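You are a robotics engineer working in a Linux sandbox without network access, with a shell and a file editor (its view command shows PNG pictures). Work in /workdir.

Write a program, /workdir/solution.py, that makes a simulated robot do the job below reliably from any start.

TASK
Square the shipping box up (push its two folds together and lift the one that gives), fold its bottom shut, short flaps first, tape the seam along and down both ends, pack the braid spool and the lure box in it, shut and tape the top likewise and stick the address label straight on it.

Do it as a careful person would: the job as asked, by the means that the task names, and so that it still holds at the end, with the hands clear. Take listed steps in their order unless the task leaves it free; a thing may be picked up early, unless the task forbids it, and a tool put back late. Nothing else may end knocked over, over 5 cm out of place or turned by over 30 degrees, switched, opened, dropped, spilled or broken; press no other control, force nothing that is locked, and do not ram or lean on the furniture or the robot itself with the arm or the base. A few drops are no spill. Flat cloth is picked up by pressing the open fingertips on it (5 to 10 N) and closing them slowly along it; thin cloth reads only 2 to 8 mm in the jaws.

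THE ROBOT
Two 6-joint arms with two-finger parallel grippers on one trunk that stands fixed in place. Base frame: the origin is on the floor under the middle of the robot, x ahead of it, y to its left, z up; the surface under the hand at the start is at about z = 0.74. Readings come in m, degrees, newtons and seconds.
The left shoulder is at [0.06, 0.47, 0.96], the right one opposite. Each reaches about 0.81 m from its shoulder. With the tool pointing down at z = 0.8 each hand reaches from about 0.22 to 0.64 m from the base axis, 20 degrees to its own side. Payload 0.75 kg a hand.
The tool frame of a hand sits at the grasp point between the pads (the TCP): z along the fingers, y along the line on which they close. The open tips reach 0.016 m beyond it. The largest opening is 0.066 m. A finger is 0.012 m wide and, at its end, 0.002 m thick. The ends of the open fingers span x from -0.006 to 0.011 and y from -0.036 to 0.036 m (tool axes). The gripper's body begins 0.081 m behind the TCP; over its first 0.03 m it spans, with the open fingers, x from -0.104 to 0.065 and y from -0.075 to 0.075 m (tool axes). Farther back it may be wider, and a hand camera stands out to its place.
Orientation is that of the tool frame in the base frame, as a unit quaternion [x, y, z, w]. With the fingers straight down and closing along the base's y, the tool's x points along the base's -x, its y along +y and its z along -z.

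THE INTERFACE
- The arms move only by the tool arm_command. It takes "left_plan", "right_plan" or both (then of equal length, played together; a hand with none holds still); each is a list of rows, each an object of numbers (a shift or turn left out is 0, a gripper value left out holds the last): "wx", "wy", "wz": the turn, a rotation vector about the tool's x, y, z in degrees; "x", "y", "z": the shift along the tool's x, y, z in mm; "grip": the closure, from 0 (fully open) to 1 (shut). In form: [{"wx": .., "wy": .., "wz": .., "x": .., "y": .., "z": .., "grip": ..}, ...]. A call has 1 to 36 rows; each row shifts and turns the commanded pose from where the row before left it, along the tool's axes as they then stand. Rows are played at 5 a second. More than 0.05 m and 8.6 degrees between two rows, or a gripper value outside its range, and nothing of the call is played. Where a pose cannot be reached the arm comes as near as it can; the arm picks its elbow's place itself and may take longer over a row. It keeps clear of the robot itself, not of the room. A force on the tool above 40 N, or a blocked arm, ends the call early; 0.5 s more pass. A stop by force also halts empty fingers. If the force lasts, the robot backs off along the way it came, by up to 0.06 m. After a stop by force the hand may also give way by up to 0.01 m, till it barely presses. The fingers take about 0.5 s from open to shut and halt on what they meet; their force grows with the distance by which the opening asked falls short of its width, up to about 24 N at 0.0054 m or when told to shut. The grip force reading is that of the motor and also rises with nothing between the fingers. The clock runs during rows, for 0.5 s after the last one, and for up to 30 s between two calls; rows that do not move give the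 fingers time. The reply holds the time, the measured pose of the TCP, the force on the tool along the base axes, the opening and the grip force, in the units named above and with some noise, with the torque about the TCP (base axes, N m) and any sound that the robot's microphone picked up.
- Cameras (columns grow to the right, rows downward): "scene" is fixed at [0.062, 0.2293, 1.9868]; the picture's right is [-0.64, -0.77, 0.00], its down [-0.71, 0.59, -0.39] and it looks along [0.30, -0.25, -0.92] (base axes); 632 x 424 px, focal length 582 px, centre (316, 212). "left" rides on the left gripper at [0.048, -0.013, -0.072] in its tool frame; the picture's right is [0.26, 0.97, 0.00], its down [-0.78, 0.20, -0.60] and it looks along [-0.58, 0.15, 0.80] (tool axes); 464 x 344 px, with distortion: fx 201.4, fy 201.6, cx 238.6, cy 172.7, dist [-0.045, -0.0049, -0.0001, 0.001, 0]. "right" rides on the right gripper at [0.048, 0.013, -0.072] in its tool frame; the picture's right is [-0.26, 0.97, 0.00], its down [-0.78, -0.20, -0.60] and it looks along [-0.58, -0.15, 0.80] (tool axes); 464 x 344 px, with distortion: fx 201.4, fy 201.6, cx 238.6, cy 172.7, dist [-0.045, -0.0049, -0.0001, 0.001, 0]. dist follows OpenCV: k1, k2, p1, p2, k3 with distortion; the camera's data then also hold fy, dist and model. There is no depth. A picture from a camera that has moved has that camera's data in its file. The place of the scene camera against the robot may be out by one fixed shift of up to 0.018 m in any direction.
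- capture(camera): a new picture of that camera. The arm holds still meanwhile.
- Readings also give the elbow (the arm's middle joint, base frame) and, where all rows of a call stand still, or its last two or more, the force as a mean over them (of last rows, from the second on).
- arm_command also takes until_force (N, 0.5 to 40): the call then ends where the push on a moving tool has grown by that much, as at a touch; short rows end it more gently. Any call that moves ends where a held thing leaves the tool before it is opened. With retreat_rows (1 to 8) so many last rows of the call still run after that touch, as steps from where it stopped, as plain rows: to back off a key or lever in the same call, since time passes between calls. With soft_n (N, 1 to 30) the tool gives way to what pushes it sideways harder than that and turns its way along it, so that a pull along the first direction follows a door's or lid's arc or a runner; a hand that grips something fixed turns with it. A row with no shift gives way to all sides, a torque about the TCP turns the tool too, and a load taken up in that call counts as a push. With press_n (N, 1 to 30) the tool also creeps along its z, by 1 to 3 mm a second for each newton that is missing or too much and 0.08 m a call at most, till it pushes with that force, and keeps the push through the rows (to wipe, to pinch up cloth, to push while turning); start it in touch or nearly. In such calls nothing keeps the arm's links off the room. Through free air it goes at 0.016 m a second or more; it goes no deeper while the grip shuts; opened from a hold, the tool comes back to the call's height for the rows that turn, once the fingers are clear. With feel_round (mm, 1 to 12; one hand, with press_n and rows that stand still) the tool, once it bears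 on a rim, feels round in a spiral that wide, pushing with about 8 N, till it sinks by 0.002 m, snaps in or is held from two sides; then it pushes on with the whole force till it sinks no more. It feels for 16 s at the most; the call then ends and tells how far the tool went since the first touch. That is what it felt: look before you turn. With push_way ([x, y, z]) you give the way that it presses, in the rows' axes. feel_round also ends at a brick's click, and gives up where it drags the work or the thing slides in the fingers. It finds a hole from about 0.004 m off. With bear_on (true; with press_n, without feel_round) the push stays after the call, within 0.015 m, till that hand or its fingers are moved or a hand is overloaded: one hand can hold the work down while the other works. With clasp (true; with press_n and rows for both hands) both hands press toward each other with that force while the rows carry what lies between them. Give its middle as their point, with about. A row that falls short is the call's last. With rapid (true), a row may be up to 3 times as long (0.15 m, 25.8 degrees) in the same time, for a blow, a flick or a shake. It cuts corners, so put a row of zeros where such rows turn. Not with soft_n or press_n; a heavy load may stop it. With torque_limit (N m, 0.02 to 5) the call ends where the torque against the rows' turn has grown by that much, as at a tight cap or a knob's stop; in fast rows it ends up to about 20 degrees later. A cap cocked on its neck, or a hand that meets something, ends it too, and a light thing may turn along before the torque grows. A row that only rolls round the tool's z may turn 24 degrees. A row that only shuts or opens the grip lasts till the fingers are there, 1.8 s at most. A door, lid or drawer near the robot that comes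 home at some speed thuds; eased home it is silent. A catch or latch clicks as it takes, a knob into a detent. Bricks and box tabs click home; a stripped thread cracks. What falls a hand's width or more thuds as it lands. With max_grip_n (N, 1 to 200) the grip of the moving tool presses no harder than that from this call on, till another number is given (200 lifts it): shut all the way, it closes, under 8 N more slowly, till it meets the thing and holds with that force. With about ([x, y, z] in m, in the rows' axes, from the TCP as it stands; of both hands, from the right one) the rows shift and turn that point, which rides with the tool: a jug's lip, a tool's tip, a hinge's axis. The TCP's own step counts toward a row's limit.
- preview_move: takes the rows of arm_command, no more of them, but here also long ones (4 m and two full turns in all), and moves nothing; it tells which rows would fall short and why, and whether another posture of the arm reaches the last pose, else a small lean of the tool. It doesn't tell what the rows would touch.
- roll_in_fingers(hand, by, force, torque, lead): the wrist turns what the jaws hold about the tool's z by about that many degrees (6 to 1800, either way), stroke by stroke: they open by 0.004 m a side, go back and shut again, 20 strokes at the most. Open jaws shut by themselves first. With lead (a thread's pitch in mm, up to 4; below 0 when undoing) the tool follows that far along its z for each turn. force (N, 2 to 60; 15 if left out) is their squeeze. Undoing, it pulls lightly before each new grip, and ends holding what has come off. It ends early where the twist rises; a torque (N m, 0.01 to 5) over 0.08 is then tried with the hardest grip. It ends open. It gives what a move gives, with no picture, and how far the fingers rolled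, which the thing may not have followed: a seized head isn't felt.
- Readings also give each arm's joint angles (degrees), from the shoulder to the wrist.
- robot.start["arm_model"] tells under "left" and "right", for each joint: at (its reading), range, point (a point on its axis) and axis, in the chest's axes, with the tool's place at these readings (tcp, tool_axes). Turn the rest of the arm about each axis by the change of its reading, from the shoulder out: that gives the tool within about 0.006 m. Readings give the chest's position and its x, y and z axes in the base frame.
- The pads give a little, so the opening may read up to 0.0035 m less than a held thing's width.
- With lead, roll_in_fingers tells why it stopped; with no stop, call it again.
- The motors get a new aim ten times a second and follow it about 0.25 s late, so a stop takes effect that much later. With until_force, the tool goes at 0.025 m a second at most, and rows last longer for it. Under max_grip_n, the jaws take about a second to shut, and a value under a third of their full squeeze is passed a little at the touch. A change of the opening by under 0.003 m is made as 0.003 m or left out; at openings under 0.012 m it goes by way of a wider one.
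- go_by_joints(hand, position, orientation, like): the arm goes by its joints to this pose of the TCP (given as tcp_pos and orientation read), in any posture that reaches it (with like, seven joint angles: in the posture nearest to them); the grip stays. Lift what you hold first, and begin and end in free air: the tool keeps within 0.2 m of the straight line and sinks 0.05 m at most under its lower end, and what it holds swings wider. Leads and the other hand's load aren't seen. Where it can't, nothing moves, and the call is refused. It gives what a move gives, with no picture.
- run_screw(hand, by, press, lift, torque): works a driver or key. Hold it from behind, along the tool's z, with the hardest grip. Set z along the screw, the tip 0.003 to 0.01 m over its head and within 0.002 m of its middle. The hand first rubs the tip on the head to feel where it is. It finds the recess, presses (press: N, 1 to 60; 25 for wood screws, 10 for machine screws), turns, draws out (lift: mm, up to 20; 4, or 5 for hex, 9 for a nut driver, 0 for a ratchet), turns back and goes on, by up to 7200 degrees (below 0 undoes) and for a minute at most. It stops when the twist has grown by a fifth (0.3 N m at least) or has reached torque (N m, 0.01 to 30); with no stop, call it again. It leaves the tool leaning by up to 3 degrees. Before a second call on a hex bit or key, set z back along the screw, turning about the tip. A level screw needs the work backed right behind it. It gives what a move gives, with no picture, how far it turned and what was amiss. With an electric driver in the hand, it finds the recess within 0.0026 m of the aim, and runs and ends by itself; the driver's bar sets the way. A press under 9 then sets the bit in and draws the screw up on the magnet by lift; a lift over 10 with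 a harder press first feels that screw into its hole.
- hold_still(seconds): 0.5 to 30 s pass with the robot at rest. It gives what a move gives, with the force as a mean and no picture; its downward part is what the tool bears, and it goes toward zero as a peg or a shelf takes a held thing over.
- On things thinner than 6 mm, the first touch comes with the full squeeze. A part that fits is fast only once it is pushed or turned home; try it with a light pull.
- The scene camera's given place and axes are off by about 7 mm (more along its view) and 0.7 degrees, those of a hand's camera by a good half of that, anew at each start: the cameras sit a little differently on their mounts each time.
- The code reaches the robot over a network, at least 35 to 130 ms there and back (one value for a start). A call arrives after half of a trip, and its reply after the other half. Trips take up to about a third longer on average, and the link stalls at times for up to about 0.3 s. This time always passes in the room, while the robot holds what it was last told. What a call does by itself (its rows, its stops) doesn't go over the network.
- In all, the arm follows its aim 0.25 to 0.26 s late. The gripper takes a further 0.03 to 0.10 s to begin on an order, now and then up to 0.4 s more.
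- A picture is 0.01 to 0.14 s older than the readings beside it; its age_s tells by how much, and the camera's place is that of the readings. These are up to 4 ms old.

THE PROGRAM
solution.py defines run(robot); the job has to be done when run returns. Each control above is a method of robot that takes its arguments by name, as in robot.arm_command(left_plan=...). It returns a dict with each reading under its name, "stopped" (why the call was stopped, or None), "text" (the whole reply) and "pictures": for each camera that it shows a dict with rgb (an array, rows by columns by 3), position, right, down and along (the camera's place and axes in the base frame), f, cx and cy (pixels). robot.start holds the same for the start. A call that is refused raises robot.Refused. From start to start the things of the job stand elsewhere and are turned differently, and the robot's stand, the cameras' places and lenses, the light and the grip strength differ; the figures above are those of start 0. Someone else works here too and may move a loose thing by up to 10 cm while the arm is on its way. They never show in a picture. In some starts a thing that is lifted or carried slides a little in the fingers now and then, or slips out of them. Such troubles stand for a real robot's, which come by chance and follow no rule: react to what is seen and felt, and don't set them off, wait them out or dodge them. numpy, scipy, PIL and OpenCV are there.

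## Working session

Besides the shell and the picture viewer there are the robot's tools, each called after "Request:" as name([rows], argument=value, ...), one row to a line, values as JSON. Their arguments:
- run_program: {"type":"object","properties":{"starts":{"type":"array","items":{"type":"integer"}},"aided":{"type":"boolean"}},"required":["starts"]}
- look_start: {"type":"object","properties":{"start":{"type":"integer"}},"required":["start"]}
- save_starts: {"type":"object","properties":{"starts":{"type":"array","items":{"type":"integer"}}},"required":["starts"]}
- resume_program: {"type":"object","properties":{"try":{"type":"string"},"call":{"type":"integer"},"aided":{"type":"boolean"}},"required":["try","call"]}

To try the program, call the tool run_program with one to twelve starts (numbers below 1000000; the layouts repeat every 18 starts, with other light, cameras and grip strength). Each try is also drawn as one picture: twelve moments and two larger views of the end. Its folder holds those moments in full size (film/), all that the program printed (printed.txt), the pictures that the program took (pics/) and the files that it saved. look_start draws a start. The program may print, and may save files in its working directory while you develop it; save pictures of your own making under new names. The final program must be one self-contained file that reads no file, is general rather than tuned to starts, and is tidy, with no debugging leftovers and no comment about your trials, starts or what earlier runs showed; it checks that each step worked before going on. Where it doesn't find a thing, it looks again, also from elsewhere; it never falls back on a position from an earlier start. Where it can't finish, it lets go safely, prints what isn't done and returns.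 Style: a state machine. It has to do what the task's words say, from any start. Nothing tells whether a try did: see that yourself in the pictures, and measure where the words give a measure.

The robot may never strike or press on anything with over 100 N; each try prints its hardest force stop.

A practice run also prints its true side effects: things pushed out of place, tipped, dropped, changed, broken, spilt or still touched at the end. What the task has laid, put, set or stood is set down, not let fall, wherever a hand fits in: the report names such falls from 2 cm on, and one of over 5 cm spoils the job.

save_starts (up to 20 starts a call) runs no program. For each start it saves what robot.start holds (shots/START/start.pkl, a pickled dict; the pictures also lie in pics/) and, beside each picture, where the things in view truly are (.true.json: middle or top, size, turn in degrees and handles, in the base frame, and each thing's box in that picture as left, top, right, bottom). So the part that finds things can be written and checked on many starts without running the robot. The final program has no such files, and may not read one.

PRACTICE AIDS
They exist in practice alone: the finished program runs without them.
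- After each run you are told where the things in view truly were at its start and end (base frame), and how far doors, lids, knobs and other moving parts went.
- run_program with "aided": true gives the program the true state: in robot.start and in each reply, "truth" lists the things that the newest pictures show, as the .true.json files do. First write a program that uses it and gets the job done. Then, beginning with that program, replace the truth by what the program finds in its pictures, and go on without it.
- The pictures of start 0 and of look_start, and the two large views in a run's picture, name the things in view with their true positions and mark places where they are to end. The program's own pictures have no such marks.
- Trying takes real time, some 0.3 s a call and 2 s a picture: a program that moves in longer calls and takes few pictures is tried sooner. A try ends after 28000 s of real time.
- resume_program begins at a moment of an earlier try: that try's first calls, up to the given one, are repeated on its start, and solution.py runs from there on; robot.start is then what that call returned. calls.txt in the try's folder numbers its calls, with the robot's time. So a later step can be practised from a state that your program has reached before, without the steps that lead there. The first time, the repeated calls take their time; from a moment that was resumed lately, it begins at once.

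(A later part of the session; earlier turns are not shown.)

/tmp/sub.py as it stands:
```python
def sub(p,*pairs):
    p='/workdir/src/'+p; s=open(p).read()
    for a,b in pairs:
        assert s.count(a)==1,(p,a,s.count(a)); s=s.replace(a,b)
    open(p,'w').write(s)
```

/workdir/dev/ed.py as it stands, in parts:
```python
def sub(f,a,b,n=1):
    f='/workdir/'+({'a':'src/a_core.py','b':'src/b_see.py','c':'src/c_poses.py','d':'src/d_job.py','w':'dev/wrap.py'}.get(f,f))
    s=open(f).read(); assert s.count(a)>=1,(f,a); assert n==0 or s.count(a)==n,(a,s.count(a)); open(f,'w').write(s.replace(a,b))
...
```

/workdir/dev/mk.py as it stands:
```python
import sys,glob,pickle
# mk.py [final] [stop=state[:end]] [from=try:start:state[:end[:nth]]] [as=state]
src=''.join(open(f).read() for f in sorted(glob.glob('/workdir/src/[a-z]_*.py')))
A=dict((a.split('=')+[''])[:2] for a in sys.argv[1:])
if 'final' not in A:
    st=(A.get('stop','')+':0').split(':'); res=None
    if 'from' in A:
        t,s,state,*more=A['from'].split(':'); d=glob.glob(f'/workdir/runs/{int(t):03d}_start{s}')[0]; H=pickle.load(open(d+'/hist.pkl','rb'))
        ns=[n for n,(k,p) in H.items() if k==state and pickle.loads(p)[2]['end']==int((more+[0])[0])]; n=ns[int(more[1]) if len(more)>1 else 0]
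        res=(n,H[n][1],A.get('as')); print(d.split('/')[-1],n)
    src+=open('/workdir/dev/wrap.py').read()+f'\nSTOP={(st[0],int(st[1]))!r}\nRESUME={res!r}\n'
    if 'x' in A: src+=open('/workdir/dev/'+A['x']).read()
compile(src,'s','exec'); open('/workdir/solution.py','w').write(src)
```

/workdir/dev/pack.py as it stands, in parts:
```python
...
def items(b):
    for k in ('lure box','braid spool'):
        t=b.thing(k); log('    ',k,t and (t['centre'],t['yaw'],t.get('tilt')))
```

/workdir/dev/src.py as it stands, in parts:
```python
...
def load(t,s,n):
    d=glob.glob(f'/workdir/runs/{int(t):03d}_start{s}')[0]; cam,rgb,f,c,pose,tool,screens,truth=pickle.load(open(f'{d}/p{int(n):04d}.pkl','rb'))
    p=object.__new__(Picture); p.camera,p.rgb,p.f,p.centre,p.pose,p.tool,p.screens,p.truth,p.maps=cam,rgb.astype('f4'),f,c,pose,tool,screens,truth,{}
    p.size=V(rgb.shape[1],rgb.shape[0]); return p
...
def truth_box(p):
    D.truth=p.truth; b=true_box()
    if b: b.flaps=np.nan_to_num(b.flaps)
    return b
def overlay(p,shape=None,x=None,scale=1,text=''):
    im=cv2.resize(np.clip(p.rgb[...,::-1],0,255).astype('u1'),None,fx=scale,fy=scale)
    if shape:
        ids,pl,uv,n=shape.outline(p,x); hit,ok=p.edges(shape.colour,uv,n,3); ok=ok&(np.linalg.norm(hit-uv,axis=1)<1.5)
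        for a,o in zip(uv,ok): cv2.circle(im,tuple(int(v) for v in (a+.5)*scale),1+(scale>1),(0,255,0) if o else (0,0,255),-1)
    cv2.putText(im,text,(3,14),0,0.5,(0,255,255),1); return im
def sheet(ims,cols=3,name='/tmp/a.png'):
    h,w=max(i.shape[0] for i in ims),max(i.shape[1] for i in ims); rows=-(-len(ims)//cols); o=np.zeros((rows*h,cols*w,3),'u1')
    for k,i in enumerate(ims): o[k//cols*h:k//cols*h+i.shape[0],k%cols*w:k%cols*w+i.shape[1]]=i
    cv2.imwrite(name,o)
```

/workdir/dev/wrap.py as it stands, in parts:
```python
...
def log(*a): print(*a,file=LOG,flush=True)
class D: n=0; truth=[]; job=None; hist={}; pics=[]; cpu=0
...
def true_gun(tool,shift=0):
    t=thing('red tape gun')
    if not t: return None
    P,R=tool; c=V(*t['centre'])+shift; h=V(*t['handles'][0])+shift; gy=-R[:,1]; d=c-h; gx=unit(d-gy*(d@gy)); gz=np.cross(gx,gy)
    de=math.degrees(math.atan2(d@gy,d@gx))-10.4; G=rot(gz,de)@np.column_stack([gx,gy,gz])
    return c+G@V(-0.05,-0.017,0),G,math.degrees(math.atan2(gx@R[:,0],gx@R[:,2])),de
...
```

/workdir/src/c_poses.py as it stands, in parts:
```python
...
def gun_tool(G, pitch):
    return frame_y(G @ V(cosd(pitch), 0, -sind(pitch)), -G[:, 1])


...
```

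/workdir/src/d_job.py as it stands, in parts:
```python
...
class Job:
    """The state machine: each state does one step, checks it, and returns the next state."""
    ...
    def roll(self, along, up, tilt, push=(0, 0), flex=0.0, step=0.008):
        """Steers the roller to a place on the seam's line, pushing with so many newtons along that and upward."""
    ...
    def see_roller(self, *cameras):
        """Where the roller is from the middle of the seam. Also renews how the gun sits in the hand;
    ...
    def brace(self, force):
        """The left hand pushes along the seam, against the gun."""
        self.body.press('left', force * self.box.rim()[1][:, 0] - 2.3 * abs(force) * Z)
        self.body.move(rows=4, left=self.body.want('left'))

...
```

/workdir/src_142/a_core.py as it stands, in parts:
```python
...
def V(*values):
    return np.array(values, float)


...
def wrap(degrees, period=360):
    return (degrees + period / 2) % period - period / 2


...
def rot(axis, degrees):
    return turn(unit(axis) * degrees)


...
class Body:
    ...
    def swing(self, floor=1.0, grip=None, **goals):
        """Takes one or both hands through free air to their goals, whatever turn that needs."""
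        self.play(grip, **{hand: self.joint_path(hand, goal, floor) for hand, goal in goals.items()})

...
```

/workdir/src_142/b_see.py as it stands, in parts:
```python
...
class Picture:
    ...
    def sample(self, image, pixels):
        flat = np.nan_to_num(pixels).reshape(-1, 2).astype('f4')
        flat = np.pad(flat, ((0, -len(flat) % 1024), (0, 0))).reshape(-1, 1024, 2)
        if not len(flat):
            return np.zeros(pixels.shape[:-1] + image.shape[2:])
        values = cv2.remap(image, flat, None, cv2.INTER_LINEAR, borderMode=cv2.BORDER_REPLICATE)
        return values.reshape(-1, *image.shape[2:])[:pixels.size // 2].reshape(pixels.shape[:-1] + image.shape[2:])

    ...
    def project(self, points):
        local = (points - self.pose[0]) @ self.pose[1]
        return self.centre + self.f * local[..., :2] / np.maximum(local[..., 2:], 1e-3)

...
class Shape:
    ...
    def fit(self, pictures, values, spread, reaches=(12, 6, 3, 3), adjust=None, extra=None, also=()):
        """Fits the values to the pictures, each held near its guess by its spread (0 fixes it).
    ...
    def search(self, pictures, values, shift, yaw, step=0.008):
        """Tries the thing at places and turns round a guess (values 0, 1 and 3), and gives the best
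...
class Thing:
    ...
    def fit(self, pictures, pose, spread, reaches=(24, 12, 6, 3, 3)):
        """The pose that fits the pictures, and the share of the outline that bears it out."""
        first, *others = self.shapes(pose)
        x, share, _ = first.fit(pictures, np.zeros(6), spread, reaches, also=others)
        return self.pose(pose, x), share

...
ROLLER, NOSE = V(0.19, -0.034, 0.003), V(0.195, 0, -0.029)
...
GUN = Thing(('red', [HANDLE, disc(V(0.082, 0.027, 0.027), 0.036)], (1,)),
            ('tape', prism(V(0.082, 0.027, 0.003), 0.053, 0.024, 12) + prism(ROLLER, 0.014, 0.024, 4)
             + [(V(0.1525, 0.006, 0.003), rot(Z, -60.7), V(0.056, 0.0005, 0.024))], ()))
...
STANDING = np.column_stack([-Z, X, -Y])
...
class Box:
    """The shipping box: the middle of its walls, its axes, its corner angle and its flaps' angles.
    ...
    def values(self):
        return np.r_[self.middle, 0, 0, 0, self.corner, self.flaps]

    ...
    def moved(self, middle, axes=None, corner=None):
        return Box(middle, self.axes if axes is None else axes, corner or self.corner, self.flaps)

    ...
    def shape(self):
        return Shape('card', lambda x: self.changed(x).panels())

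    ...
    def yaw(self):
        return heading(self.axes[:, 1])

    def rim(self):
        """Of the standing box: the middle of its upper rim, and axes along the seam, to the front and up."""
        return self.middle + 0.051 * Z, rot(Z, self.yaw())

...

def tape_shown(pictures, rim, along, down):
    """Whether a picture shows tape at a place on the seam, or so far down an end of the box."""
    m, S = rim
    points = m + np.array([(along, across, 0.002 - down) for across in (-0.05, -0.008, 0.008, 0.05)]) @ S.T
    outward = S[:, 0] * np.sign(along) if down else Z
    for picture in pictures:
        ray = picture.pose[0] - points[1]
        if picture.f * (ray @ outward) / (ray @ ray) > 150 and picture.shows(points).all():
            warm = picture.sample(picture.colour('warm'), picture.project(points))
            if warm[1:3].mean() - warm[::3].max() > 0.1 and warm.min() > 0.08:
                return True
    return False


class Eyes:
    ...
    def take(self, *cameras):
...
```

```bash
cd /workdir && dev/X 141 232 202 268 | grep " Q 13" | sed 's/.*psi/psi/' | tr '\n' ';'; echo; cat > dev/lat.py <<'E'
import glob,re,collections
H=collections.defaultdict(lambda:[0,0]); N=collections.defaultdict(lambda:[0,0])
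for d in sorted(glob.glob('/workdir/runs/1[1-4]*_start*')):
    try: L=open(d+'/log.txt').read().split('\n')
    except OSError: continue
    state=None; seen=collections.Counter()
    for i,l in enumerate(L):
        if l.startswith('=='): state=l.split()[1]; key=state,l.split()[3]; seen[key]+=1; got=False
        m=re.search(r' g(\d+) GUN.*de (-?\d+) Q (-?\d+) (-?\d+) (-?\d+) tilt (-?\d+) off (-?\d+)',l)
        if not m or got or seen[key]>1: continue
        g,de,x,y,z,t,off=map(int,m.groups()); rip='rip' in L[i+1]
        if state=='start_tape' and 130<x<141 and z<-20 and de>=4:
            H[y//2*2][rip]+=1; got=rip
            if not rip: print(d[-12:],'far',l.split()[0],'g',g,'de',de,x,y,z,'off',off)
        if state=='finish_tape' and -143<x<-130 and z<-12 and t>55:
            N[y//2*2][rip]+=1; got=rip
print('far',sorted(H.items())); print('near',sorted(N.items()))
E
python3 dev/lat.py | tail -62
```

```text
psi 40 de 7 Q 136 -18 -52 tilt -14 off -3;psi 41 de 8 Q 137 -16 -51 tilt -11 off -3;psi 41 de 9 Q 138 -12 -28 tilt -6 off -3;psi 41 de 8 Q 136 -18 -56 tilt -13 off -1;psi 41 de 9 Q 137 -18 -52 tilt -11 off -1;psi 40 de 9 Q 137 -15 -31 tilt -6 off -1;psi 43 de 8 Q 137 -24 -59 tilt -12 off -5;psi 43 de 8 Q 136 -21 -53 tilt -11 off -6;psi 43 de 9 Q 136 -19 -33 tilt -5 off -5;psi 41 de 8 Q 138 -20 -62 tilt -12 off -0;psi 42 de 8 Q 136 -24 -57 tilt -11 off -1;psi 42 de 8 Q 135 -23 -34 tilt -6 off -2;psi 41 de 8 Q 137 -23 -61 tilt -12 off -2;psi 42 de 8 Q 137 -25 -57 tilt -11 off -3;psi 42 de 9 Q 138 -23 -38 tilt -6 off -3;
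/111_start52 far #268 g 20 de 7 138 -3 -52 off -3
/120_start68 far #221 g 24 de 7 136 0 -43 off -1
/120_start68 far #222 g 24 de 7 137 3 -42 off -1
/120_start68 far #223 g 24 de 7 138 5 -38 off -1
/120_start68 far #224 g 24 de 7 137 5 -36 off -1
/120_start68 far #225 g 24 de 9 139 3 -37 off -2
/120_start68 far #226 g 24 de 11 137 0 -37 off -3
/125_start90 far #322 g 33 de 5 137 -10 -54 off -3
/125_start90 far #323 g 33 de 6 137 -10 -53 off -3
137_start232 far #213 g 20 de 8 137 -17 -51 off -1
137_start232 far #214 g 20 de 7 136 -16 -45 off -1
137_start232 far #215 g 20 de 9 137 -13 -41 off -1
137_start232 far #216 g 20 de 10 138 -13 -39 off -1
137_start232 far #217 g 20 de 12 136 -18 -39 off -3
137_start232 far #218 g 20 de 14 137 -23 -40 off -4
137_start232 far #219 g 20 de 13 135 -25 -26 off -5
140_start232 far #212 g 20 de 7 135 -17 -52 off -1
140_start232 far #213 g 20 de 7 136 -17 -48 off -2
140_start232 far #214 g 20 de 8 136 -14 -41 off -1
140_start232 far #215 g 20 de 10 137 -12 -41 off -2
140_start232 far #216 g 20 de 12 137 -16 -41 off -3
140_start232 far #217 g 20 de 14 135 -23 -43 off -4
140_start232 far #218 g 20 de 13 135 -23 -26 off -5
140_start235 far #483 g 33 de 4 136 -3 -39 off -2
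141_start232 far #212 g 21 de 7 136 -18 -52 off -3
141_start232 far #213 g 20 de 8 137 -16 -51 off -3
141_start232 far #214 g 20 de 9 138 -12 -28 off -3
141_start232 far #218 g 20 de 8 136 -18 -56 off -1
141_start232 far #219 g 20 de 9 137 -18 -52 off -1
141_start232 far #220 g 20 de 9 137 -15 -31 off -1
141_start232 far #224 g 20 de 8 137 -24 -59 off -5
141_start232 far #225 g 20 de 8 136 -21 -53 off -6
141_start232 far #226 g 20 de 9 136 -19 -33 off -5
141_start232 far #230 g 20 de 8 138 -20 -62 off 0
141_start232 far #231 g 20 de 8 136 -24 -57 off -1
141_start232 far #232 g 19 de 8 135 -23 -34 off -2
141_start232 far #236 g 20 de 8 137 -23 -61 off -2
141_start232 far #237 g 20 de 8 137 -25 -57 off -3
141_start232 far #238 g 21 de 9 138 -23 -38 off -3
far [(-26, [2, 0]), (-24, [8, 0]), (-22, [1, 0]), (-20, [2, 1]), (-18, [7, 3]), (-16, [4, 2]), (-14, [3, 0]), (-12, [2, 7]), (-10, [2, 14]), (-8, [0, 43]), (-6, [0, 54]), (-4, [2, 23]), (-2, [0, 16]), (0, [2, 5]), (2, [2, 1]), (4, [2, 0])]
near [(-42, [1, 0]), (-38, [1, 0]), (-36, [5, 0]), (-34, [1, 0]), (-32, [2, 0]), (-30, [4, 0]), (-28, [2, 0]), (-26, [4, 0]), (-24, [2, 0]), (-22, [3, 3]), (-20, [1, 2]), (-18, [8, 3]), (-16, [7, 1]), (-14, [3, 0]), (-12, [4, 3]), (-10, [12, 8]), (-8, [22, 15]), (-6, [50, 21]), (-4, [73, 23]), (-2, [94, 33]), (0, [71, 21]), (2, [41, 14]), (4, [21, 10]), (6, [22, 6]), (8, [7, 4]), (10, [6, 0]), (12, [2, 0]), (14, [1, 0]), (18, [2, 0]), (20, [2, 0])]
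```

```bash
cd /workdir && grep roller runs/140_start232/log.txt | head -8;  grep roller runs/140_start220/log.txt | head -5; grep -A3 -m1 "    scene" runs/140_start232/log.txt; grep seen runs/140_start232/log.txt | sed -n 6,14p; cat > dev/x_t.py <<'E'
_gp=Job.gun_pose
def gun_pose(self,*a):
    p,R=_gp(self,*a); return p+0.012*self.box.rim()[1][:,1],R
def start_tape(self):
    self.aside = 0.0
    self.body.swing(0.9, right=self.gun_pose(0.16, 0.035, 0))
    self.see_roller('left')
    self.roll(0.165, -0.015, -10, step=0.015)
    self.see_roller('left')
    self.brace(3)
    for a in (0.013,):
        self.aside=a; self.roll(0.155, -0.05, -15, step=0.015)
        for up,tilt in ((-0.048,-14),(-0.042,-12),(-0.022,-7),(0,0)): self.aside=a; self.roll(0.136, up, tilt, (-3.3, 0), 6.5)
        self.eyes.take('scene','left','right')
Job.start_tape=start_tape
E
python3 dev/mk.py from=140:232:start_tape:0 x=x_t.py
```

```text
      roller 161 13 31 held 12 0 1 39 aside 0
      roller 169 0 -13 held 11 -1 2 39 aside 1
      roller 127 -10 -11 held 19 -2 0 41 aside 2
      roller 109 3 11 held 18 -1 4 42 aside -1
      roller 75 -6 10 held 17 -1 4 43 aside 2
      roller 2 9 9 held 17 -1 4 43 aside 3
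      roller -65 22 11 held 17 -1 4 43 aside 1
      roller -125 9 -21 held 17 -1 4 43 aside 5
      roller 157 14 33 held 7 -1 5 40 aside 0
      roller 165 0 -14 held 9 0 4 40 aside 0
      roller 134 -1 -7 held 11 0 4 40 aside 3
      roller 108 8 16 held 10 0 5 40 aside -1
      roller 76 -1 10 held 11 0 6 40 aside 2
    scene [ 0.  -0.1 -0.5 -0.   0.1 -0.2]
    left [ 0.2 -0.4  0.3 -1.  -2.  -0.4 -1.8  1.9 -1.8  0.4  2.2 -5.1  0.3  0.2  0.2]
    right [-1.   0.  -0.3  2.8  0.5  2.3  2.  -1.4  0.7 -7.3 -0.7  1.5 -0.3  0.2 -0.1]
== place_blank end 0 at call 44 cpu 12
      seen 405 -102 913 yaw -3 up -1.00 c54 [0 0 0 0 0 0 0 0] ERR 9 0 0 [-0.4 -0.3 -2.6] c4
      seen 392 -115 876 yaw -36 up -1.00 c88 [-2 0 -1 0 0 0 0 0] ERR 6 -1 0 [0.  0.  0.5] c-3
      seen 390 -114 876 yaw -36 up -1.00 c90 [-1 1 -1 0 0 0 0 0] ERR 4 1 0 [0.  0.  0.7] c-1
      seen 388 -112 876 yaw -39 up -1.00 c87 [-1 84 -1 85 0 0 0 0] ERR 3 1 0 [ 0.   0.  -0.2] c-0
      seen 388 -112 876 yaw -39 up -1.00 c87 [90 90 90 90 0 0 0 0] ERR -1 -1 0 [ 0.   0.  -3.1] c-0
      seen 391 -112 876 yaw -34 up -1.00 c87 [90 90 90 90 0 0 0 0] ERR 5 1 0 [0.  0.  1.9] c-0
      seen 391 -111 876 yaw -35 up -1.00 c87 [91 90 90 90 0 0 0 0] ERR 4 0 0 [0.  0.  0.1] c-0
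      seen 391 -111 876 yaw -35 up -1.00 c87 [90 90 90 90 0 0 0 0] ERR 4 0 0 [0.  0.  0.1] c-0
      seen 389 -111 876 yaw -34 up -1.00 c87 [90 90 90 90 0 0 0 0] ERR 5 3 0 [0.  0.  1.3] c-0
140_start232 202
```

Request:
resume_program(try="140_start232", call=202, aided=true)

```text
start 232: the program ran to its end; ended at 477 s after 16 calls; force stops 0; side effects: order carton back bottom is still touched; order carton front bottom is still touched; order gun is still touched; picture: runs/145_start232/film.png
truly, at the start (base frame, m): shipping box middle [0.463, -0.073, 0.742], turned -73.0 degrees; braid spool middle [0.438, 0.17, 0.76], turned 127.0 degrees; shipping box inside top [0.42, -0.086, 0.828], turned -73.0 degrees; lure box middle [0.329, 0.174, 0.757], turned -110.0 degrees; address label middle [0.553, 0.155, 0.815], turned -93.0 degrees; label feeder middle [0.579, 0.153, 0.777], turned -93.0 degrees; shipping box left wall middle [0.453, -0.04, 0.749], turned to 2.0 degrees (shut 90.0, open 0.0); shipping box left bottom flap middle [0.367, -0.066, 0.749], turned to 0.0 degrees (shut 90.0, open 0.0); shipping box front bottom flap middle [0.373, -0.101, 0.742], turned to 0.0 degrees (shut 90.0, open 0.0); shipping box left top flap middle [0.539, -0.014, 0.749], turned to 0.0 degrees (shut 90.0, open 0.0); shipping box back bottom flap middle [0.423, -0.263, 0.752], turned to 0.0 degrees (shut 90.0, open 0.0); shipping box front top flap middle [0.553, -0.046, 0.742], turned to 0.0 degrees (shut 90.0, open 0.0); shipping box right bottom flap middle [0.437, -0.296, 0.745], turned to -0.0 degrees (shut 90.0, open 0.0); shipping box back wall middle [0.513, -0.236, 0.752], turned to 178.0 degrees (shut 90.0, open 0.0); shipping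 box back top flap middle [0.602, -0.208, 0.752], turned to 0.0 degrees (shut 90.0, open 0.0); black crank grip middle [0.48, 0.535, 0.766], turned -90.0 degrees
truly, at the end (base frame, m): shipping box middle [0.442, -0.042, 0.876], turned 144.0 degrees; braid spool middle [0.438, 0.17, 0.76], turned 127.0 degrees; shipping box inside top [0.391, -0.112, 0.921], turned 144.0 degrees; lure box middle [0.329, 0.174, 0.757], turned -110.0 degrees; address label middle [0.553, 0.155, 0.815], turned -93.0 degrees; shipping box front bottom flap middle [0.416, -0.077, 0.927], turned to 90.3 degrees (shut 90.0, open 0.0); shipping box back bottom flap middle [0.36, -0.144, 0.927], turned to 90.3 degrees (shut 90.0, open 0.0); shipping box left bottom flap middle [0.453, -0.155, 0.923], turned to 90.0 degrees (shut 90.0, open 0.0); red tape gun middle [0.54, -0.218, 1.062], turned -126.0 degrees; shipping box right bottom flap middle [0.324, -0.066, 0.923], turned to 90.0 degrees (shut 90.0, open 0.0); shipping box back wall middle [0.335, -0.179, 0.876], turned to 92.3 degrees (shut 90.0, open 0.0); shipping box left wall middle [0.487, -0.181, 0.876], turned to 87.8 degrees (shut 90.0, open 0.0); shipping box back top flap middle [0.336, -0.178, 0.783], turned to 1.5 degrees (shut 90.0, open 0.0); shipping box left top flap middle [0.488, -0.182, 0.786], turned to -1.2 degrees (shut 90.0, open 0.0); label feeder middle [0.579, 0.153, 0.777], turned -93.0 degrees; leaflet middle [0.774, -0.082, 0.873], turned -89.0 degrees
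truly, parts that move: shipping box left wall turns from 90 (shut) to 0 (open) degrees: 2 at the start, 2 to 87.8 on the way, 87.8 at the end; shipping box left bottom flap turns from 90 (shut) to 0 (open) degrees: 0 at the start, 0 to 90 on the way, 90 at the end; shipping box front bottom flap turns from 90 (shut) to 0 (open) degrees: 0 at the start, 0 to 90.3 on the way, 90.3 at the end; shipping box left top flap turns from 90 (shut) to 0 (open) degrees: 0 at the start, -1.2 to 0 on the way, -1.2 at the end; shipping box back bottom flap turns from 90 (shut) to 0 (open) degrees: 0 at the start, 0 to 90.3 on the way, 90.3 at the end; shipping box front top flap turns from 90 (shut) to 0 (open) degrees: 0 at the start, 0 to 0 on the way, 0 at the end; shipping box right bottom flap turns from 90 (shut) to 0 (open) degrees: -0 at the start, -0 to 90 on the way, 90 at the end; shipping box back wall turns from 90 (shut) to 0 (open) degrees: 178 at the start, 92.3 to 178 on the way, 92.3 at the end
Not done: tape the bottom, pack the box, fold the top shut, tape the top, stick the label on
```

```bash
cd /workdir && dev/X 145 232 202 268; grep roller runs/145_start232/log.txt
```

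```text
#203 e -1 -4 -1 w21.9 g20 10 0 -4 psi 40 de -0 Q 150 -8 36 tilt -3 off 1
#204 e 1 1 2 w21.9 g19 11 0 -3 psi 40 de -0 Q 161 -2 36 tilt 0 off 2
#207 e 1 -2 2 w21.9 g20 11 0 -4 psi 40 de -1 Q 168 -14 -9 tilt -10 off 0
#210 t470 |l 396 -112 946 e 4 -5 18 w65.9 g0
#211 e 0 -1 2 w21.9 g20 10 0 -4 psi 40 de -0 Q 158 -2 -44 tilt -15 off 0
#212 e -1 2 -7 w23.6 g21 11 0 -3 psi 40 de 7 Q 137 -4 -51 tilt -14 off -1 <rip>
#213 e -1 1 -9 w23.6 g20 12 0 -3 psi 41 de 7 Q 136 -8 -48 tilt -12 off -2
#214 e 0 1 -8 w23.6 g20 12 0 -3 psi 40 de 7 Q 137 -4 -26 tilt -7 off -1 <rip>
#215 e 1 2 -9 w23.6 g20 12 1 -3 psi 41 de 7 Q 136 -5 -5 tilt 0 off -2 <rip>
      roller 162 13 32 held 12 0 1 39 aside 0
      roller 168 -1 -14 held 11 0 2 40 aside 1
```

```bash
cd /workdir && cat dev/v.py; grep " cap " runs/140_start232/log.txt | sed -n '/#20[0-9]\|#22[0-9]\|#23[0-9]\|#28[0-9]/p' | tr '\n' ' '; cat > dev/rv.py <<'E'
exec(open('/workdir/dev/src.py').read())
ims=[]
for t,s,n in [a.split(':') for a in sys.argv[1:]]:
    p=load(t,s,n); b=truth_box(p)
    ims.append(overlay(p,b.shape(),b.values(),2,f'{s} {n}')[:560,100:860])
cv2.imwrite('/tmp/a.png',np.vstack([np.hstack(ims[i:i+2]) for i in range(0,len(ims),2)]))
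E
python3 dev/rv.py 140:232:206 140:232:209 140:232:221 140:232:224
```

```text
from src import *
# v.py try start n n n [b] [c3] [s1.0]
a=sys.argv[3:]; o={x[0]:x[1:] for x in a if x[0].isalpha()}; N=numbers(*sys.argv[1:3]); ns=[]
for x in a:
    if x[0]=='-': ns+=N[int(x):]
    elif ':' in x: lo,hi=map(int,x.split(':')); ns+=[n for n in N if lo<=n<=hi]
    elif x[0].isdigit(): ns.append(int(x))
ims=[]
for n in ns:
    p=load(*sys.argv[1:3],n); b=truth_box(p) if 'b' in o else None; s=float(o.get('s',1))*(0.78 if p.camera=='scene' else 1)
    if 'k' in o and p.camera[0] not in o['k']: continue
    ims.append(overlay(p,b and b.shape(),b and b.values(),s,f'{n} {p.camera}'))
sheet(ims,int(o.get('c',3)))
#205 cap right #206 cap left #208 cap right #209 cap left #220 cap right #221 cap left #223 cap right #224 cap left #229 cap right #230 cap left #234 cap scene #237 cap right #283 cap right #286 cap scene #287 cap left #288 cap right 
```

View /tmp/a.png

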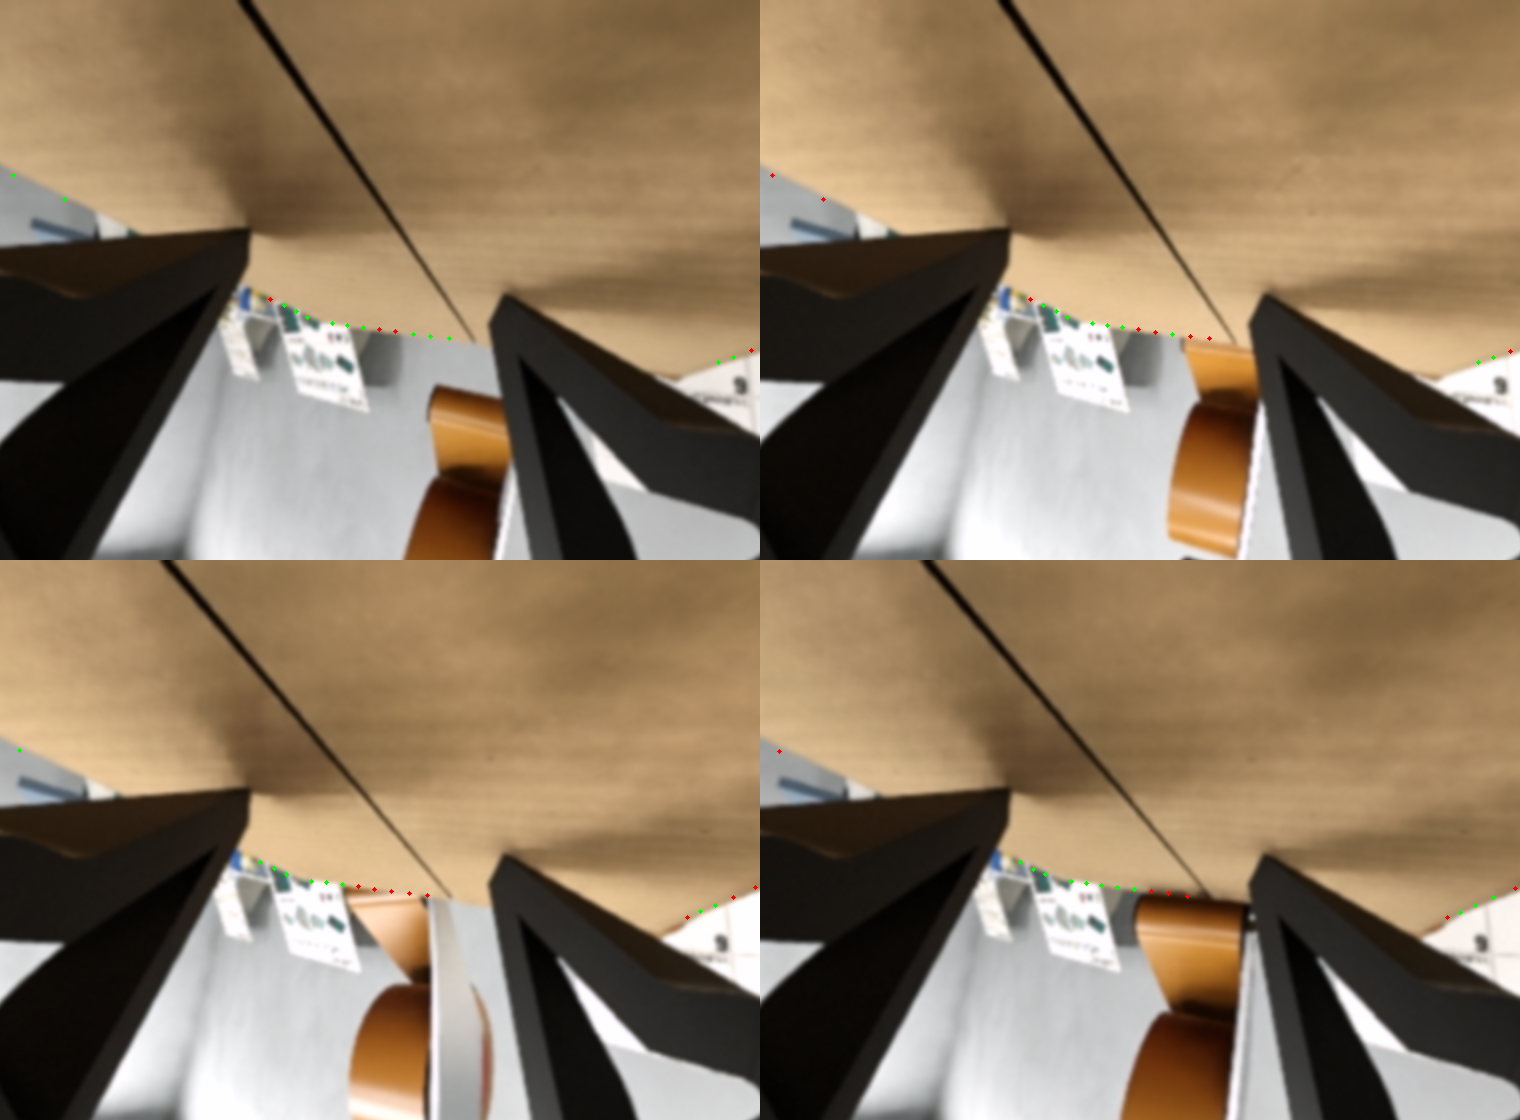

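```bash
cd /workdir && cat > /tmp/e.py <<'E'
import sys; sys.path.insert(0,'/tmp')
from sub import sub
sub('b_see.py',
("""def tape_shown(""","""def by_seam(box, picture):
    \"\"\"The shut box, moved and turned onto the dark gap between its flaps if a picture shows that.\"\"\"
    m, S = box.rim()
    along, across = np.arange(-0.02, 0.085, 0.005), np.arange(-0.035, 0.035, 0.0005)
    points = m + 0.002 * Z + along[:, None, None] * S[:, 0] + across[:, None] * S[:, 1]
    light = picture.sample(picture.rgb, picture.project(points))[..., 0] + 20
    dip = np.minimum(light[:, :-16], light[:, 16:]) / light[:, 8:-8]
    gap, clear = across[8 + dip.argmax(1)], dip.max(1) > 1.25
    for within in (0.004, 0.0015, 0.001):
        if clear.sum() < 12:
            return box
        slope, offset = np.polyfit(along[clear], gap[clear], 1)
        clear &= np.abs(gap - offset - slope * along) < within
    return box.moved(box.middle + offset * S[:, 1], rot(Z, math.degrees(slope)) @ box.axes)


def tape_shown("""))
E
python3 /tmp/e.py; cat > dev/rel.py <<'E'
exec(open('/workdir/dev/src.py').read())
import re,collections
from multiprocessing import Pool
def one(d):
    t,s=re.search(r'(\d+)_start(\d+)',d).groups(); out=[]
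    try: L=open(d+'/log.txt').read().split('\n')
    except OSError: return out
    state=None; Q=None
    for i,l in enumerate(L):
        if l.startswith('=='): state=l.split()[1]; k=0; end=l.split()[3]
        m=re.search(r' Q (-?\d+) (-?\d+) (-?\d+) tilt',l)
        if m: Q=V(*m.groups())
        if state=='start_tape' and l.endswith('cap left') and Q is not None:
            n=int(l.split()[0][1:])
            try: p=load(t,s,n); r=load(t,s,n-1)
            except OSError: return out
            b=truth_box(p); w=next((x for x in L[i:i+4] if 'roller' in x),None)
            if not b or not w: continue
            b=Box(b.middle,rot(Z,wrap(b.yaw()+35,180)-35)@STANDING,90,[90]*4+[0]*4)
            b2=by_seam(b,p); D.truth=p.truth; g=true_gun(r.tool)
            if not g: continue
            m_,S=b2.rim(); w=w.split(); held=V(*w[5:8])/1000,gun_tool(np.eye(3),float(w[8])).T
            pose=r.tool[0]+r.tool[1]@held[0],r.tool[1]@held[1]@rot(Z,g[3])
            (o,G),sh=GUN.fit([p],pose,(0.004,0.004,0.01,0,0,0),(16,8,4,3))
            rel=(o+G@ROLLER-m_)@S[:,1]*1000
            out.append((int(t),int(s),int(end),k,b2 is not b,(b2.middle-b.middle)@S[:,1]*1000,b2.yaw()-b.yaw(),rel,Q[1],float(w[2]),(o-pose[0])@S[:,1]*1000,sh,n)); k+=1
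    return out
A=np.array(sum(Pool(8).map(one,sorted(glob.glob('/workdir/runs/12[0-5]_start*')+glob.glob('/workdir/runs/1[34]*_start*'))),[]),float); np.save('/tmp/rel.npy',A)
print(len(A),'seam seen',A[:,4].mean()); B=A[A[:,4]>0]
def st(v): return f'{np.median(v):.1f}±{1.48*np.median(abs(v-np.median(v))):.1f}[{v.min():.0f},{v.max():.0f}]'
print('seam off',st(B[:,5]),'yaw',st(B[:,6]))
for k in range(6):
    C=B[B[:,3]==k]; print(k,len(C),'rel-Q',st(C[:,7]-C[:,8]),'prog-Q',st(C[:,9]-C[:,8]),'rel',st(C[:,7]),'left-kin',st(C[:,10]),'share',st(C[:,11]*100))
print('unseen',collections.Counter((int(a[0]),int(a[1]),int(a[2])) for a in A[A[:,4]==0]))
E
python3 dev/rel.py
```

```text
673 seam seen 0.6939078751857355
seam off -1.2±3.2[-9,8] yaw -0.3±0.4[-2,1]
0 87 rel-Q 3.4±1.8[-100,8] prog-Q 2.0±1.5[-102,15] rel 11.9±8.3[-8,39] left-kin -0.8±1.1[-5,2] share 53.6±5.9[0,78]
1 87 rel-Q 3.6±1.7[-76,8] prog-Q 3.0±3.0[-86,17] rel 1.0±2.4[-13,22] left-kin -0.4±0.9[-4,7] share 50.0±4.8[5,60]
2 94 rel-Q -0.2±3.9[-63,6] prog-Q 0.0±3.0[-58,12] rel -0.2±3.6[-20,32] left-kin -1.7±2.3[-7,3] share 45.5±8.6[2,69]
3 97 rel-Q 1.1±2.0[-43,6] prog-Q 1.0±3.0[-33,14] rel 6.9±3.5[-10,14] left-kin -1.4±1.5[-5,3] share 45.2±8.2[1,62]
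4 90 rel-Q 0.2±2.9[-41,6] prog-Q 0.0±3.0[-32,9] rel -1.4±3.2[-15,8] left-kin -2.1±1.9[-8,4] share 36.2±8.7[1,53]
5 12 rel-Q 0.1±2.6[-34,6] prog-Q 0.0±3.7[-23,4] rel -1.1±3.3[-5,8] left-kin -3.2±2.1[-6,1] share 36.9±5.6[1,50]
unseen Counter({(140, 232, 0): 47, (137, 228, 0): 21, (137, 232, 0): 17, (120, 68, 0): 10, (137, 232, 1): 9, (120, 69, 1): 6, (120, 80, 1): 5, (122, 76, 0): 5, (122, 78, 0): 5, (125, 85, 1): 5, (125, 88, 0): 5, (137, 226, 0): 5, (137, 233, 0): 5, (140, 220, 1): 5, (120, 69, 0): 4, (122, 68, 1): 4, (125, 87, 1): 4, (125, 99, 0): 4, (122, 76, 1): 3, (125, 86, 0): 3, (125, 93, 0): 3, (125, 99, 1): 3, (120, 57, 1): 2, (120, 67, 0): 2, (122, 68, 0): 2, (122, 74, 0): 2, (125, 93, 1): 2, (125, 97, 0): 2, (125, 98, 0): 2, (137, 234, 1): 2, (140, 235, 0): 2, (120, 71, 1): 1, (122, 74, 1): 1, (122, 78, 1): 1, (122, 83, 1): 1, (122, 84, 0): 1, (125, 90, 0): 1, (125, 97, 1): 1, (137, 227, 0): 1, (137, 229, 0): 1, (140, 225, 1): 1})
```

```bash
cd /workdir && python3 - <<'E'
import numpy as np
A=np.load('/tmp/rel.npy'); B=A[(A[:,4]>0)&(abs(A[:,7]-A[:,8])<20)]
def st(v): return f'{v.mean():.1f}±{v.std():.1f}[{v.min():.0f},{v.max():.0f}]'
for k in range(5):
    C=B[B[:,3]==k]; print(k,len(C),'rel-Q',st(C[:,7]-C[:,8]),'kinseam-Q',st(C[:,7]-C[:,10]-C[:,8]),'prog-Q',st(C[:,9]-C[:,8]),'prog-rel',st(C[:,9]-C[:,7]))
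U=A[(A[:,4]==0)&(A[:,3]==1)]; print(' '.join(f'{int(a[0])}:{int(a[1])}:{int(a[12])}' for a in U))
E
cat > dev/rv2.py <<'E'
exec(open('/workdir/dev/src.py').read())
A=np.load('/tmp/rel.npy'); U=A[(A[:,4]==0)&(A[:,3]==1)]; ims=[]; seen=set()
for a in U:
    if tuple(a[:3]) in seen: continue
    seen.add(tuple(a[:3])); t,s,n=int(a[0]),int(a[1]),int(a[12]); ims.append(overlay(load(t,s,n),None,None,0.7,f'{t} {s} {n}')[:170])
sheet(ims,5)
E
python3 dev/rv2.py
```

```text
0 86 rel-Q 3.3±2.0[-3,8] kinseam-Q 4.2±1.9[0,9] prog-Q 2.8±3.9[-4,15] prog-rel -0.5±3.7[-8,12]
1 86 rel-Q 3.7±2.0[-4,8] kinseam-Q 4.2±2.0[0,9] prog-Q 3.0±3.8[-6,17] prog-rel -0.7±3.5[-6,13]
2 93 rel-Q -0.7±3.3[-9,6] kinseam-Q 1.3±2.5[-5,7] prog-Q 0.2±3.6[-9,12] prog-rel 0.9±3.4[-6,11]
3 96 rel-Q 1.1±2.2[-5,6] kinseam-Q 2.6±2.1[-3,7] prog-Q 1.2±3.0[-5,14] prog-rel 0.0±2.9[-5,13]
4 89 rel-Q 0.1±2.6[-6,6] kinseam-Q 2.4±2.5[-5,10] prog-Q 0.7±3.1[-8,9] prog-rel 0.6±2.9[-8,10]
120:57:446 120:67:255 120:68:218 120:68:324 120:69:206 120:69:449 120:80:615 122:68:209 122:68:449 122:74:208 122:74:444 122:76:208 122:78:212 125:85:578 125:86:208 125:87:438 125:88:208 125:93:208 125:93:443 125:97:206 125:98:207 125:99:207 125:99:437 137:226:209 137:228:489 137:228:593 137:228:698 137:228:803 137:232:210 137:232:451 137:232:561 137:232:869 137:232:1106 137:233:208 137:234:499 140:220:444 140:232:315 140:232:423 140:232:534 140:232:640 140:232:750 140:232:852 140:232:959 140:232:1062 140:232:1169 140:235:206
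```

View /tmp/a.png

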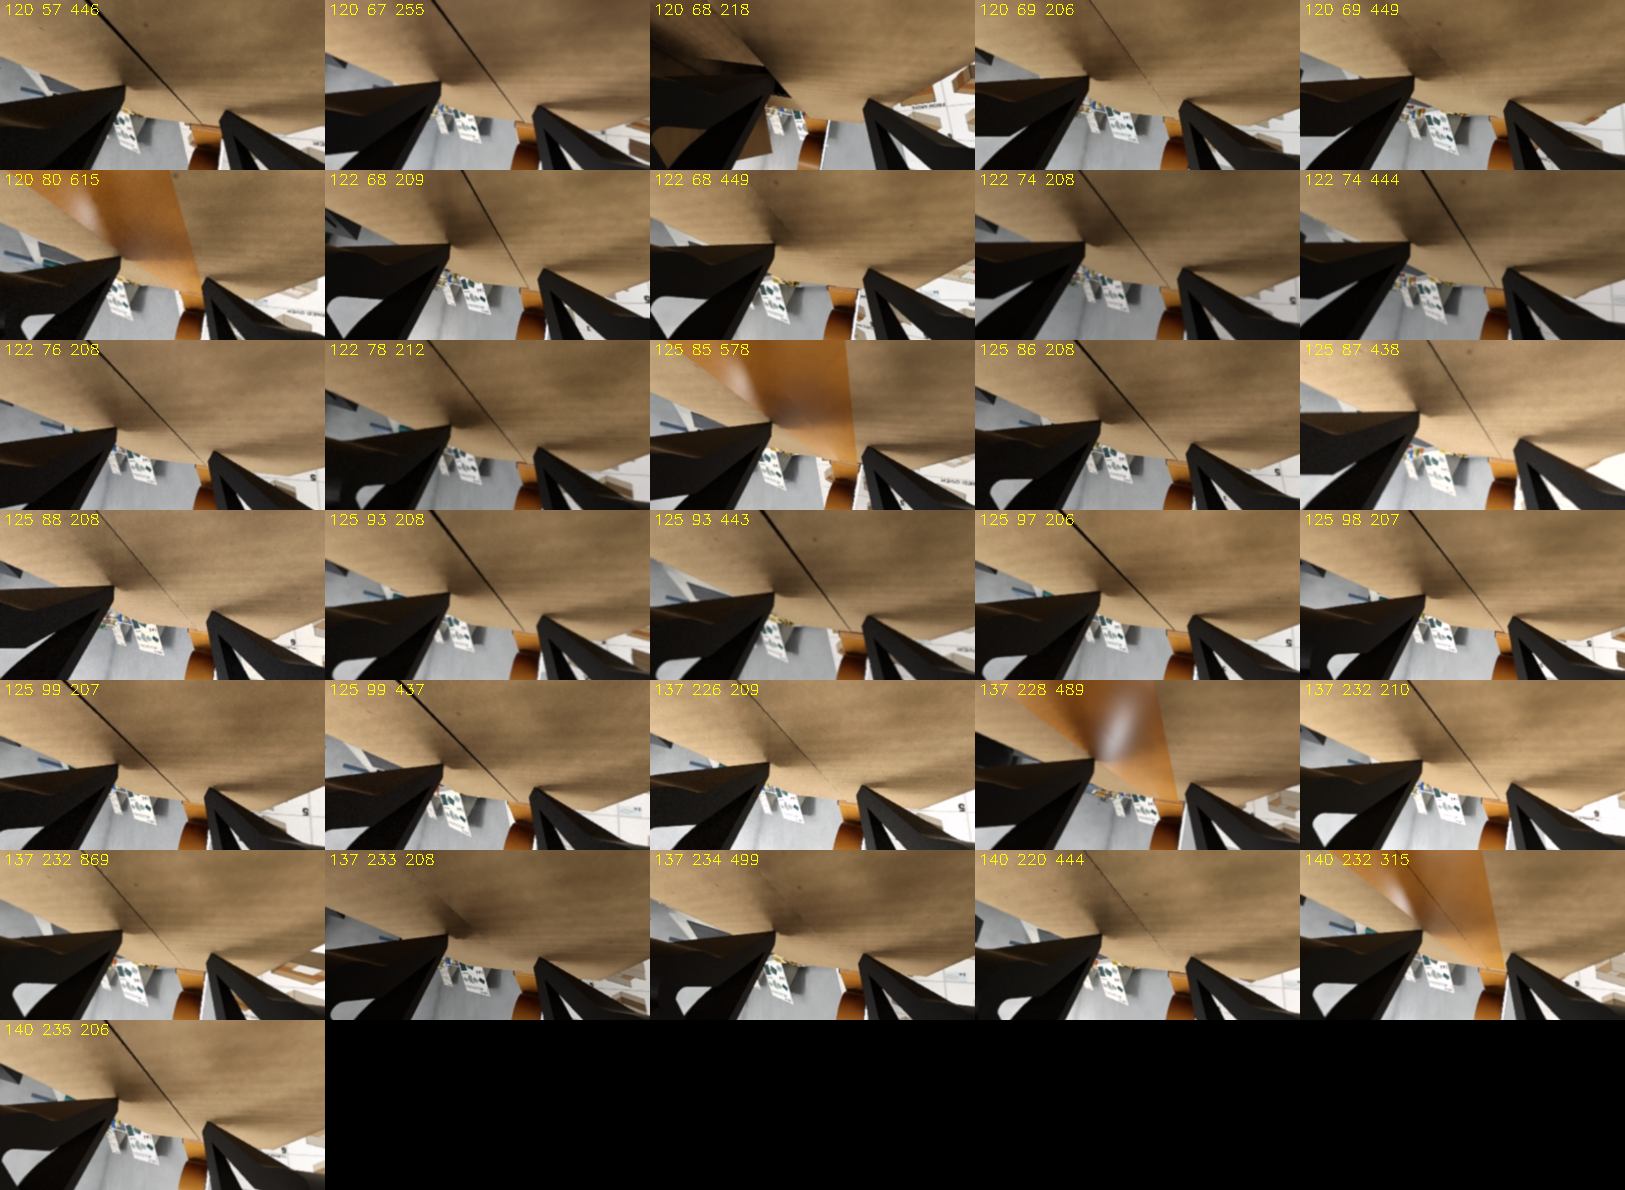

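```bash
cd /workdir && cat > /tmp/e.py <<'E'
import re
p='/workdir/src/b_see.py'; s=open(p).read()
a=s.index('def by_seam('); b=s.index('def tape_shown(')
s=s[:a]+'''def by_seam(box, picture):
    """The shut box, moved and turned onto the dark gap between its flaps if a picture shows that."""
    m, S = box.rim()
    yaws, across, along = np.arange(-7, 7, 0.25), np.arange(-0.025, 0.025, 0.00025), np.arange(-0.025, 0.07, 0.003)
    aside = across[:, None] + np.radians(yaws)[:, None, None] * along
    points = m + 0.002 * Z + along[:, None] * S[:, 0] + aside[..., None] * S[:, 1]
    light = picture.sample(picture.rgb.sum(2), picture.project(points)) + 40
    dips = np.median(np.minimum(light[:, :-24], light[:, 24:]) / light[:, 12:-12], axis=2)
    i, j = np.unravel_index(dips.argmax(), dips.shape)
    if dips.max() < 1.03:
        return box
    return box.moved(box.middle + across[j + 12] * S[:, 1], rot(Z, yaws[i]) @ box.axes)


'''+s[b:]
open(p,'w').write(s)
E
python3 /tmp/e.py; python3 dev/rel.py | cut -c1-900; python3 - <<'E'
import numpy as np,glob,re,collections
A=np.load('/tmp/rel.npy'); B=A[(A[:,4]>0)&(abs(A[:,7]-A[:,8])<25)]
def st(v): v=np.array(v); return f'{len(v)} {v.mean():.1f}±{v.std():.1f}[{v.min():.0f},{v.max():.0f}]'
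for k in range(5):
    C=B[B[:,3]==k]; print(k,'kinseam-Q',st(C[:,7]-C[:,10]-C[:,8]),'prog-Q',st(C[:,9]-C[:,8]))
H=collections.defaultdict(list)
for d in sorted(glob.glob('/workdir/runs/12[2-5]_start*')+glob.glob('/workdir/runs/13[7]_start*')+glob.glob('/workdir/runs/140_start*')):
    if d.endswith('232'): continue
    for l in open(d+'/log.txt'):
        if l.startswith('=='): state=l.split()[1]
        m=re.search(r'de (-?\d+) Q (-?\d+) (-?\d+) (-?\d+) tilt (-?\d+)',l)
        if m and state in('start_tape','finish_tape'):
            de,x,y,z,t=map(int,m.groups())
            if abs(y)>28: continue
            if 150<x<165 and z<-30: H['0 before'].append(y)
            elif 130<x<142 and z<5: H[f'1 far {(z+60)//15}'].append(y)
            elif abs(x)<122 and 10<z<18: H[f'2 top {(130-x)//36}'].append(y)
            elif -143<x<-130 and z<-10: H[f'3 near {min(-z//15,4)}'].append(y)
for k in sorted(H): print(k,st(H[k]))
E
```

```text
673 seam seen 0.826151560178306
seam off -1.2±3.3[-9,20] yaw -0.2±0.4[-2,1]
0 109 rel-Q 3.3±2.0[-99,8] prog-Q 2.0±3.0[-102,16] rel 11.5±8.8[-7,39] left-kin -0.8±1.2[-5,2] share 53.6±6.2[0,78]
1 112 rel-Q 3.5±1.8[-75,8] prog-Q 2.0±3.0[-86,17] rel 1.1±2.5[-21,23] left-kin -0.4±1.0[-6,7] share 50.2±4.6[5,60]
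2 107 rel-Q -0.2±3.8[-65,5] prog-Q 0.0±3.0[-58,12] rel -0.2±3.4[-21,30] left-kin -1.7±2.3[-7,3] share 45.0±9.0[2,69]
3 107 rel-Q 1.4±2.2[-43,7] prog-Q 1.0±3.0[-33,14] rel 6.7±3.2[-13,15] left-kin -1.3±1.6[-5,3] share 45.8±8.4[1,62]
4 109 rel-Q -0.1±3.2[-41,7] prog-Q 1.0±3.0[-32,9] rel -1.6±3.2[-16,8] left-kin -2.0±1.8[-8,4] share 36.0±8.9[1,53]
5 12 rel-Q -0.8±2.5[-34,5] prog-Q 0.0±3.7[-23,4] rel -1.3±2.9[-6,8] left-kin -3.3±1.9[-6,1] share 36.9±5.6[1,50]
unseen Counter({(140, 232, 0): 46, (137, 228, 0): 18, (137, 232, 0): 14, (120, 68, 0): 9, (120, 69, 1): 6, (120, 80, 1): 5, (137, 232, 1): 5, (122, 68, 1): 4, (137, 233, 0): 3, (140, 220, 1): 3, (125, 85, 1): 2, (137, 234, 1): 2})
0 kinseam-Q 108 4.3±1.9[-0,9] prog-Q 108 3.0±4.0[-4,16]
1 kinseam-Q 111 3.6±3.8[-18,9] prog-Q 111 3.0±4.0[-6,17]
2 kinseam-Q 105 1.0±3.2[-16,6] prog-Q 105 0.2±3.6[-9,12]
3 kinseam-Q 105 2.5±2.1[-3,7] prog-Q 105 1.2±3.0[-5,14]
4 kinseam-Q 108 2.2±2.7[-5,10] prog-Q 108 0.7±3.3[-13,9]
0 before 78 -2.1±3.3[-14,5]
1 far 0 104 -6.5±3.3[-18,2]
1 far 1 72 -4.9±3.3[-18,2]
1 far 2 87 -2.1±3.3[-13,6]
1 far 3 40 -0.7±3.1[-9,7]
1 far 4 22 -0.2±3.8[-10,5]
2 top 0 160 -0.4±5.6[-17,13]
2 top 1 88 -2.2±2.9[-13,3]
2 top 2 87 -0.4±3.2[-10,7]
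2 top 3 87 -0.1±3.2[-8,9]
2 top 4 122 -6.2±11.0[-28,9]
2 top 5 98 -4.3±10.9[-27,10]
2 top 6 118 -0.4±6.6[-26,11]
3 near 0 104 -2.5±4.5[-18,10]
3 near 1 268 -2.5±5.5[-26,11]
3 near 2 180 -3.9±6.7[-28,11]
3 near 3 120 -3.8±7.7[-28,11]
3 near 4 38 -5.4±9.9[-27,10]
```

```bash
cd /workdir && cat > dev/rv2.py <<'E'
exec(open('/workdir/dev/src.py').read())
A=np.load('/tmp/rel.npy'); U=A[(A[:,4]>0)&((abs(A[:,5]+1)>8.5)|((abs(A[:,7]-A[:,10]-A[:,8]-3)>8)&(abs(A[:,7]-A[:,8])<25)))]; ims=[]
for a in U:
    print(a.round(1).tolist())
    t,s,n=int(a[0]),int(a[1]),int(a[12]); ims.append(overlay(load(t,s,n),None,None,0.7,f'{t} {s} {n}')[:170])
sheet(ims,5)
E
python3 dev/rv2.py
```

```text
[125.0, 85.0, 1.0, 1.0, 1.0, 20.0, -2.3, -20.7, -1.0, 0.0, -2.6, 0.4, 578.0]
[125.0, 85.0, 1.0, 2.0, 1.0, 19.5, -1.2, -19.4, 9.0, 1.0, -0.6, 0.3, 586.0]
[125.0, 85.0, 1.0, 3.0, 1.0, 20.0, -2.3, -12.6, 13.0, 8.0, -2.7, 0.4, 589.0]
[137.0, 228.0, 0.0, 1.0, 1.0, 20.0, -2.0, -16.2, 3.0, 1.0, -5.5, 0.4, 698.0]
[137.0, 228.0, 0.0, 2.0, 1.0, 19.0, -1.0, -14.1, 8.0, 6.0, -5.8, 0.5, 706.0]
[137.0, 228.0, 0.0, 1.0, 1.0, 19.2, -1.5, -15.5, 6.0, 3.0, -3.7, 0.4, 803.0]
[137.0, 232.0, 1.0, 2.0, 1.0, 1.2, -0.3, -10.6, -2.0, -11.0, -1.9, 0.3, 877.0]
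```

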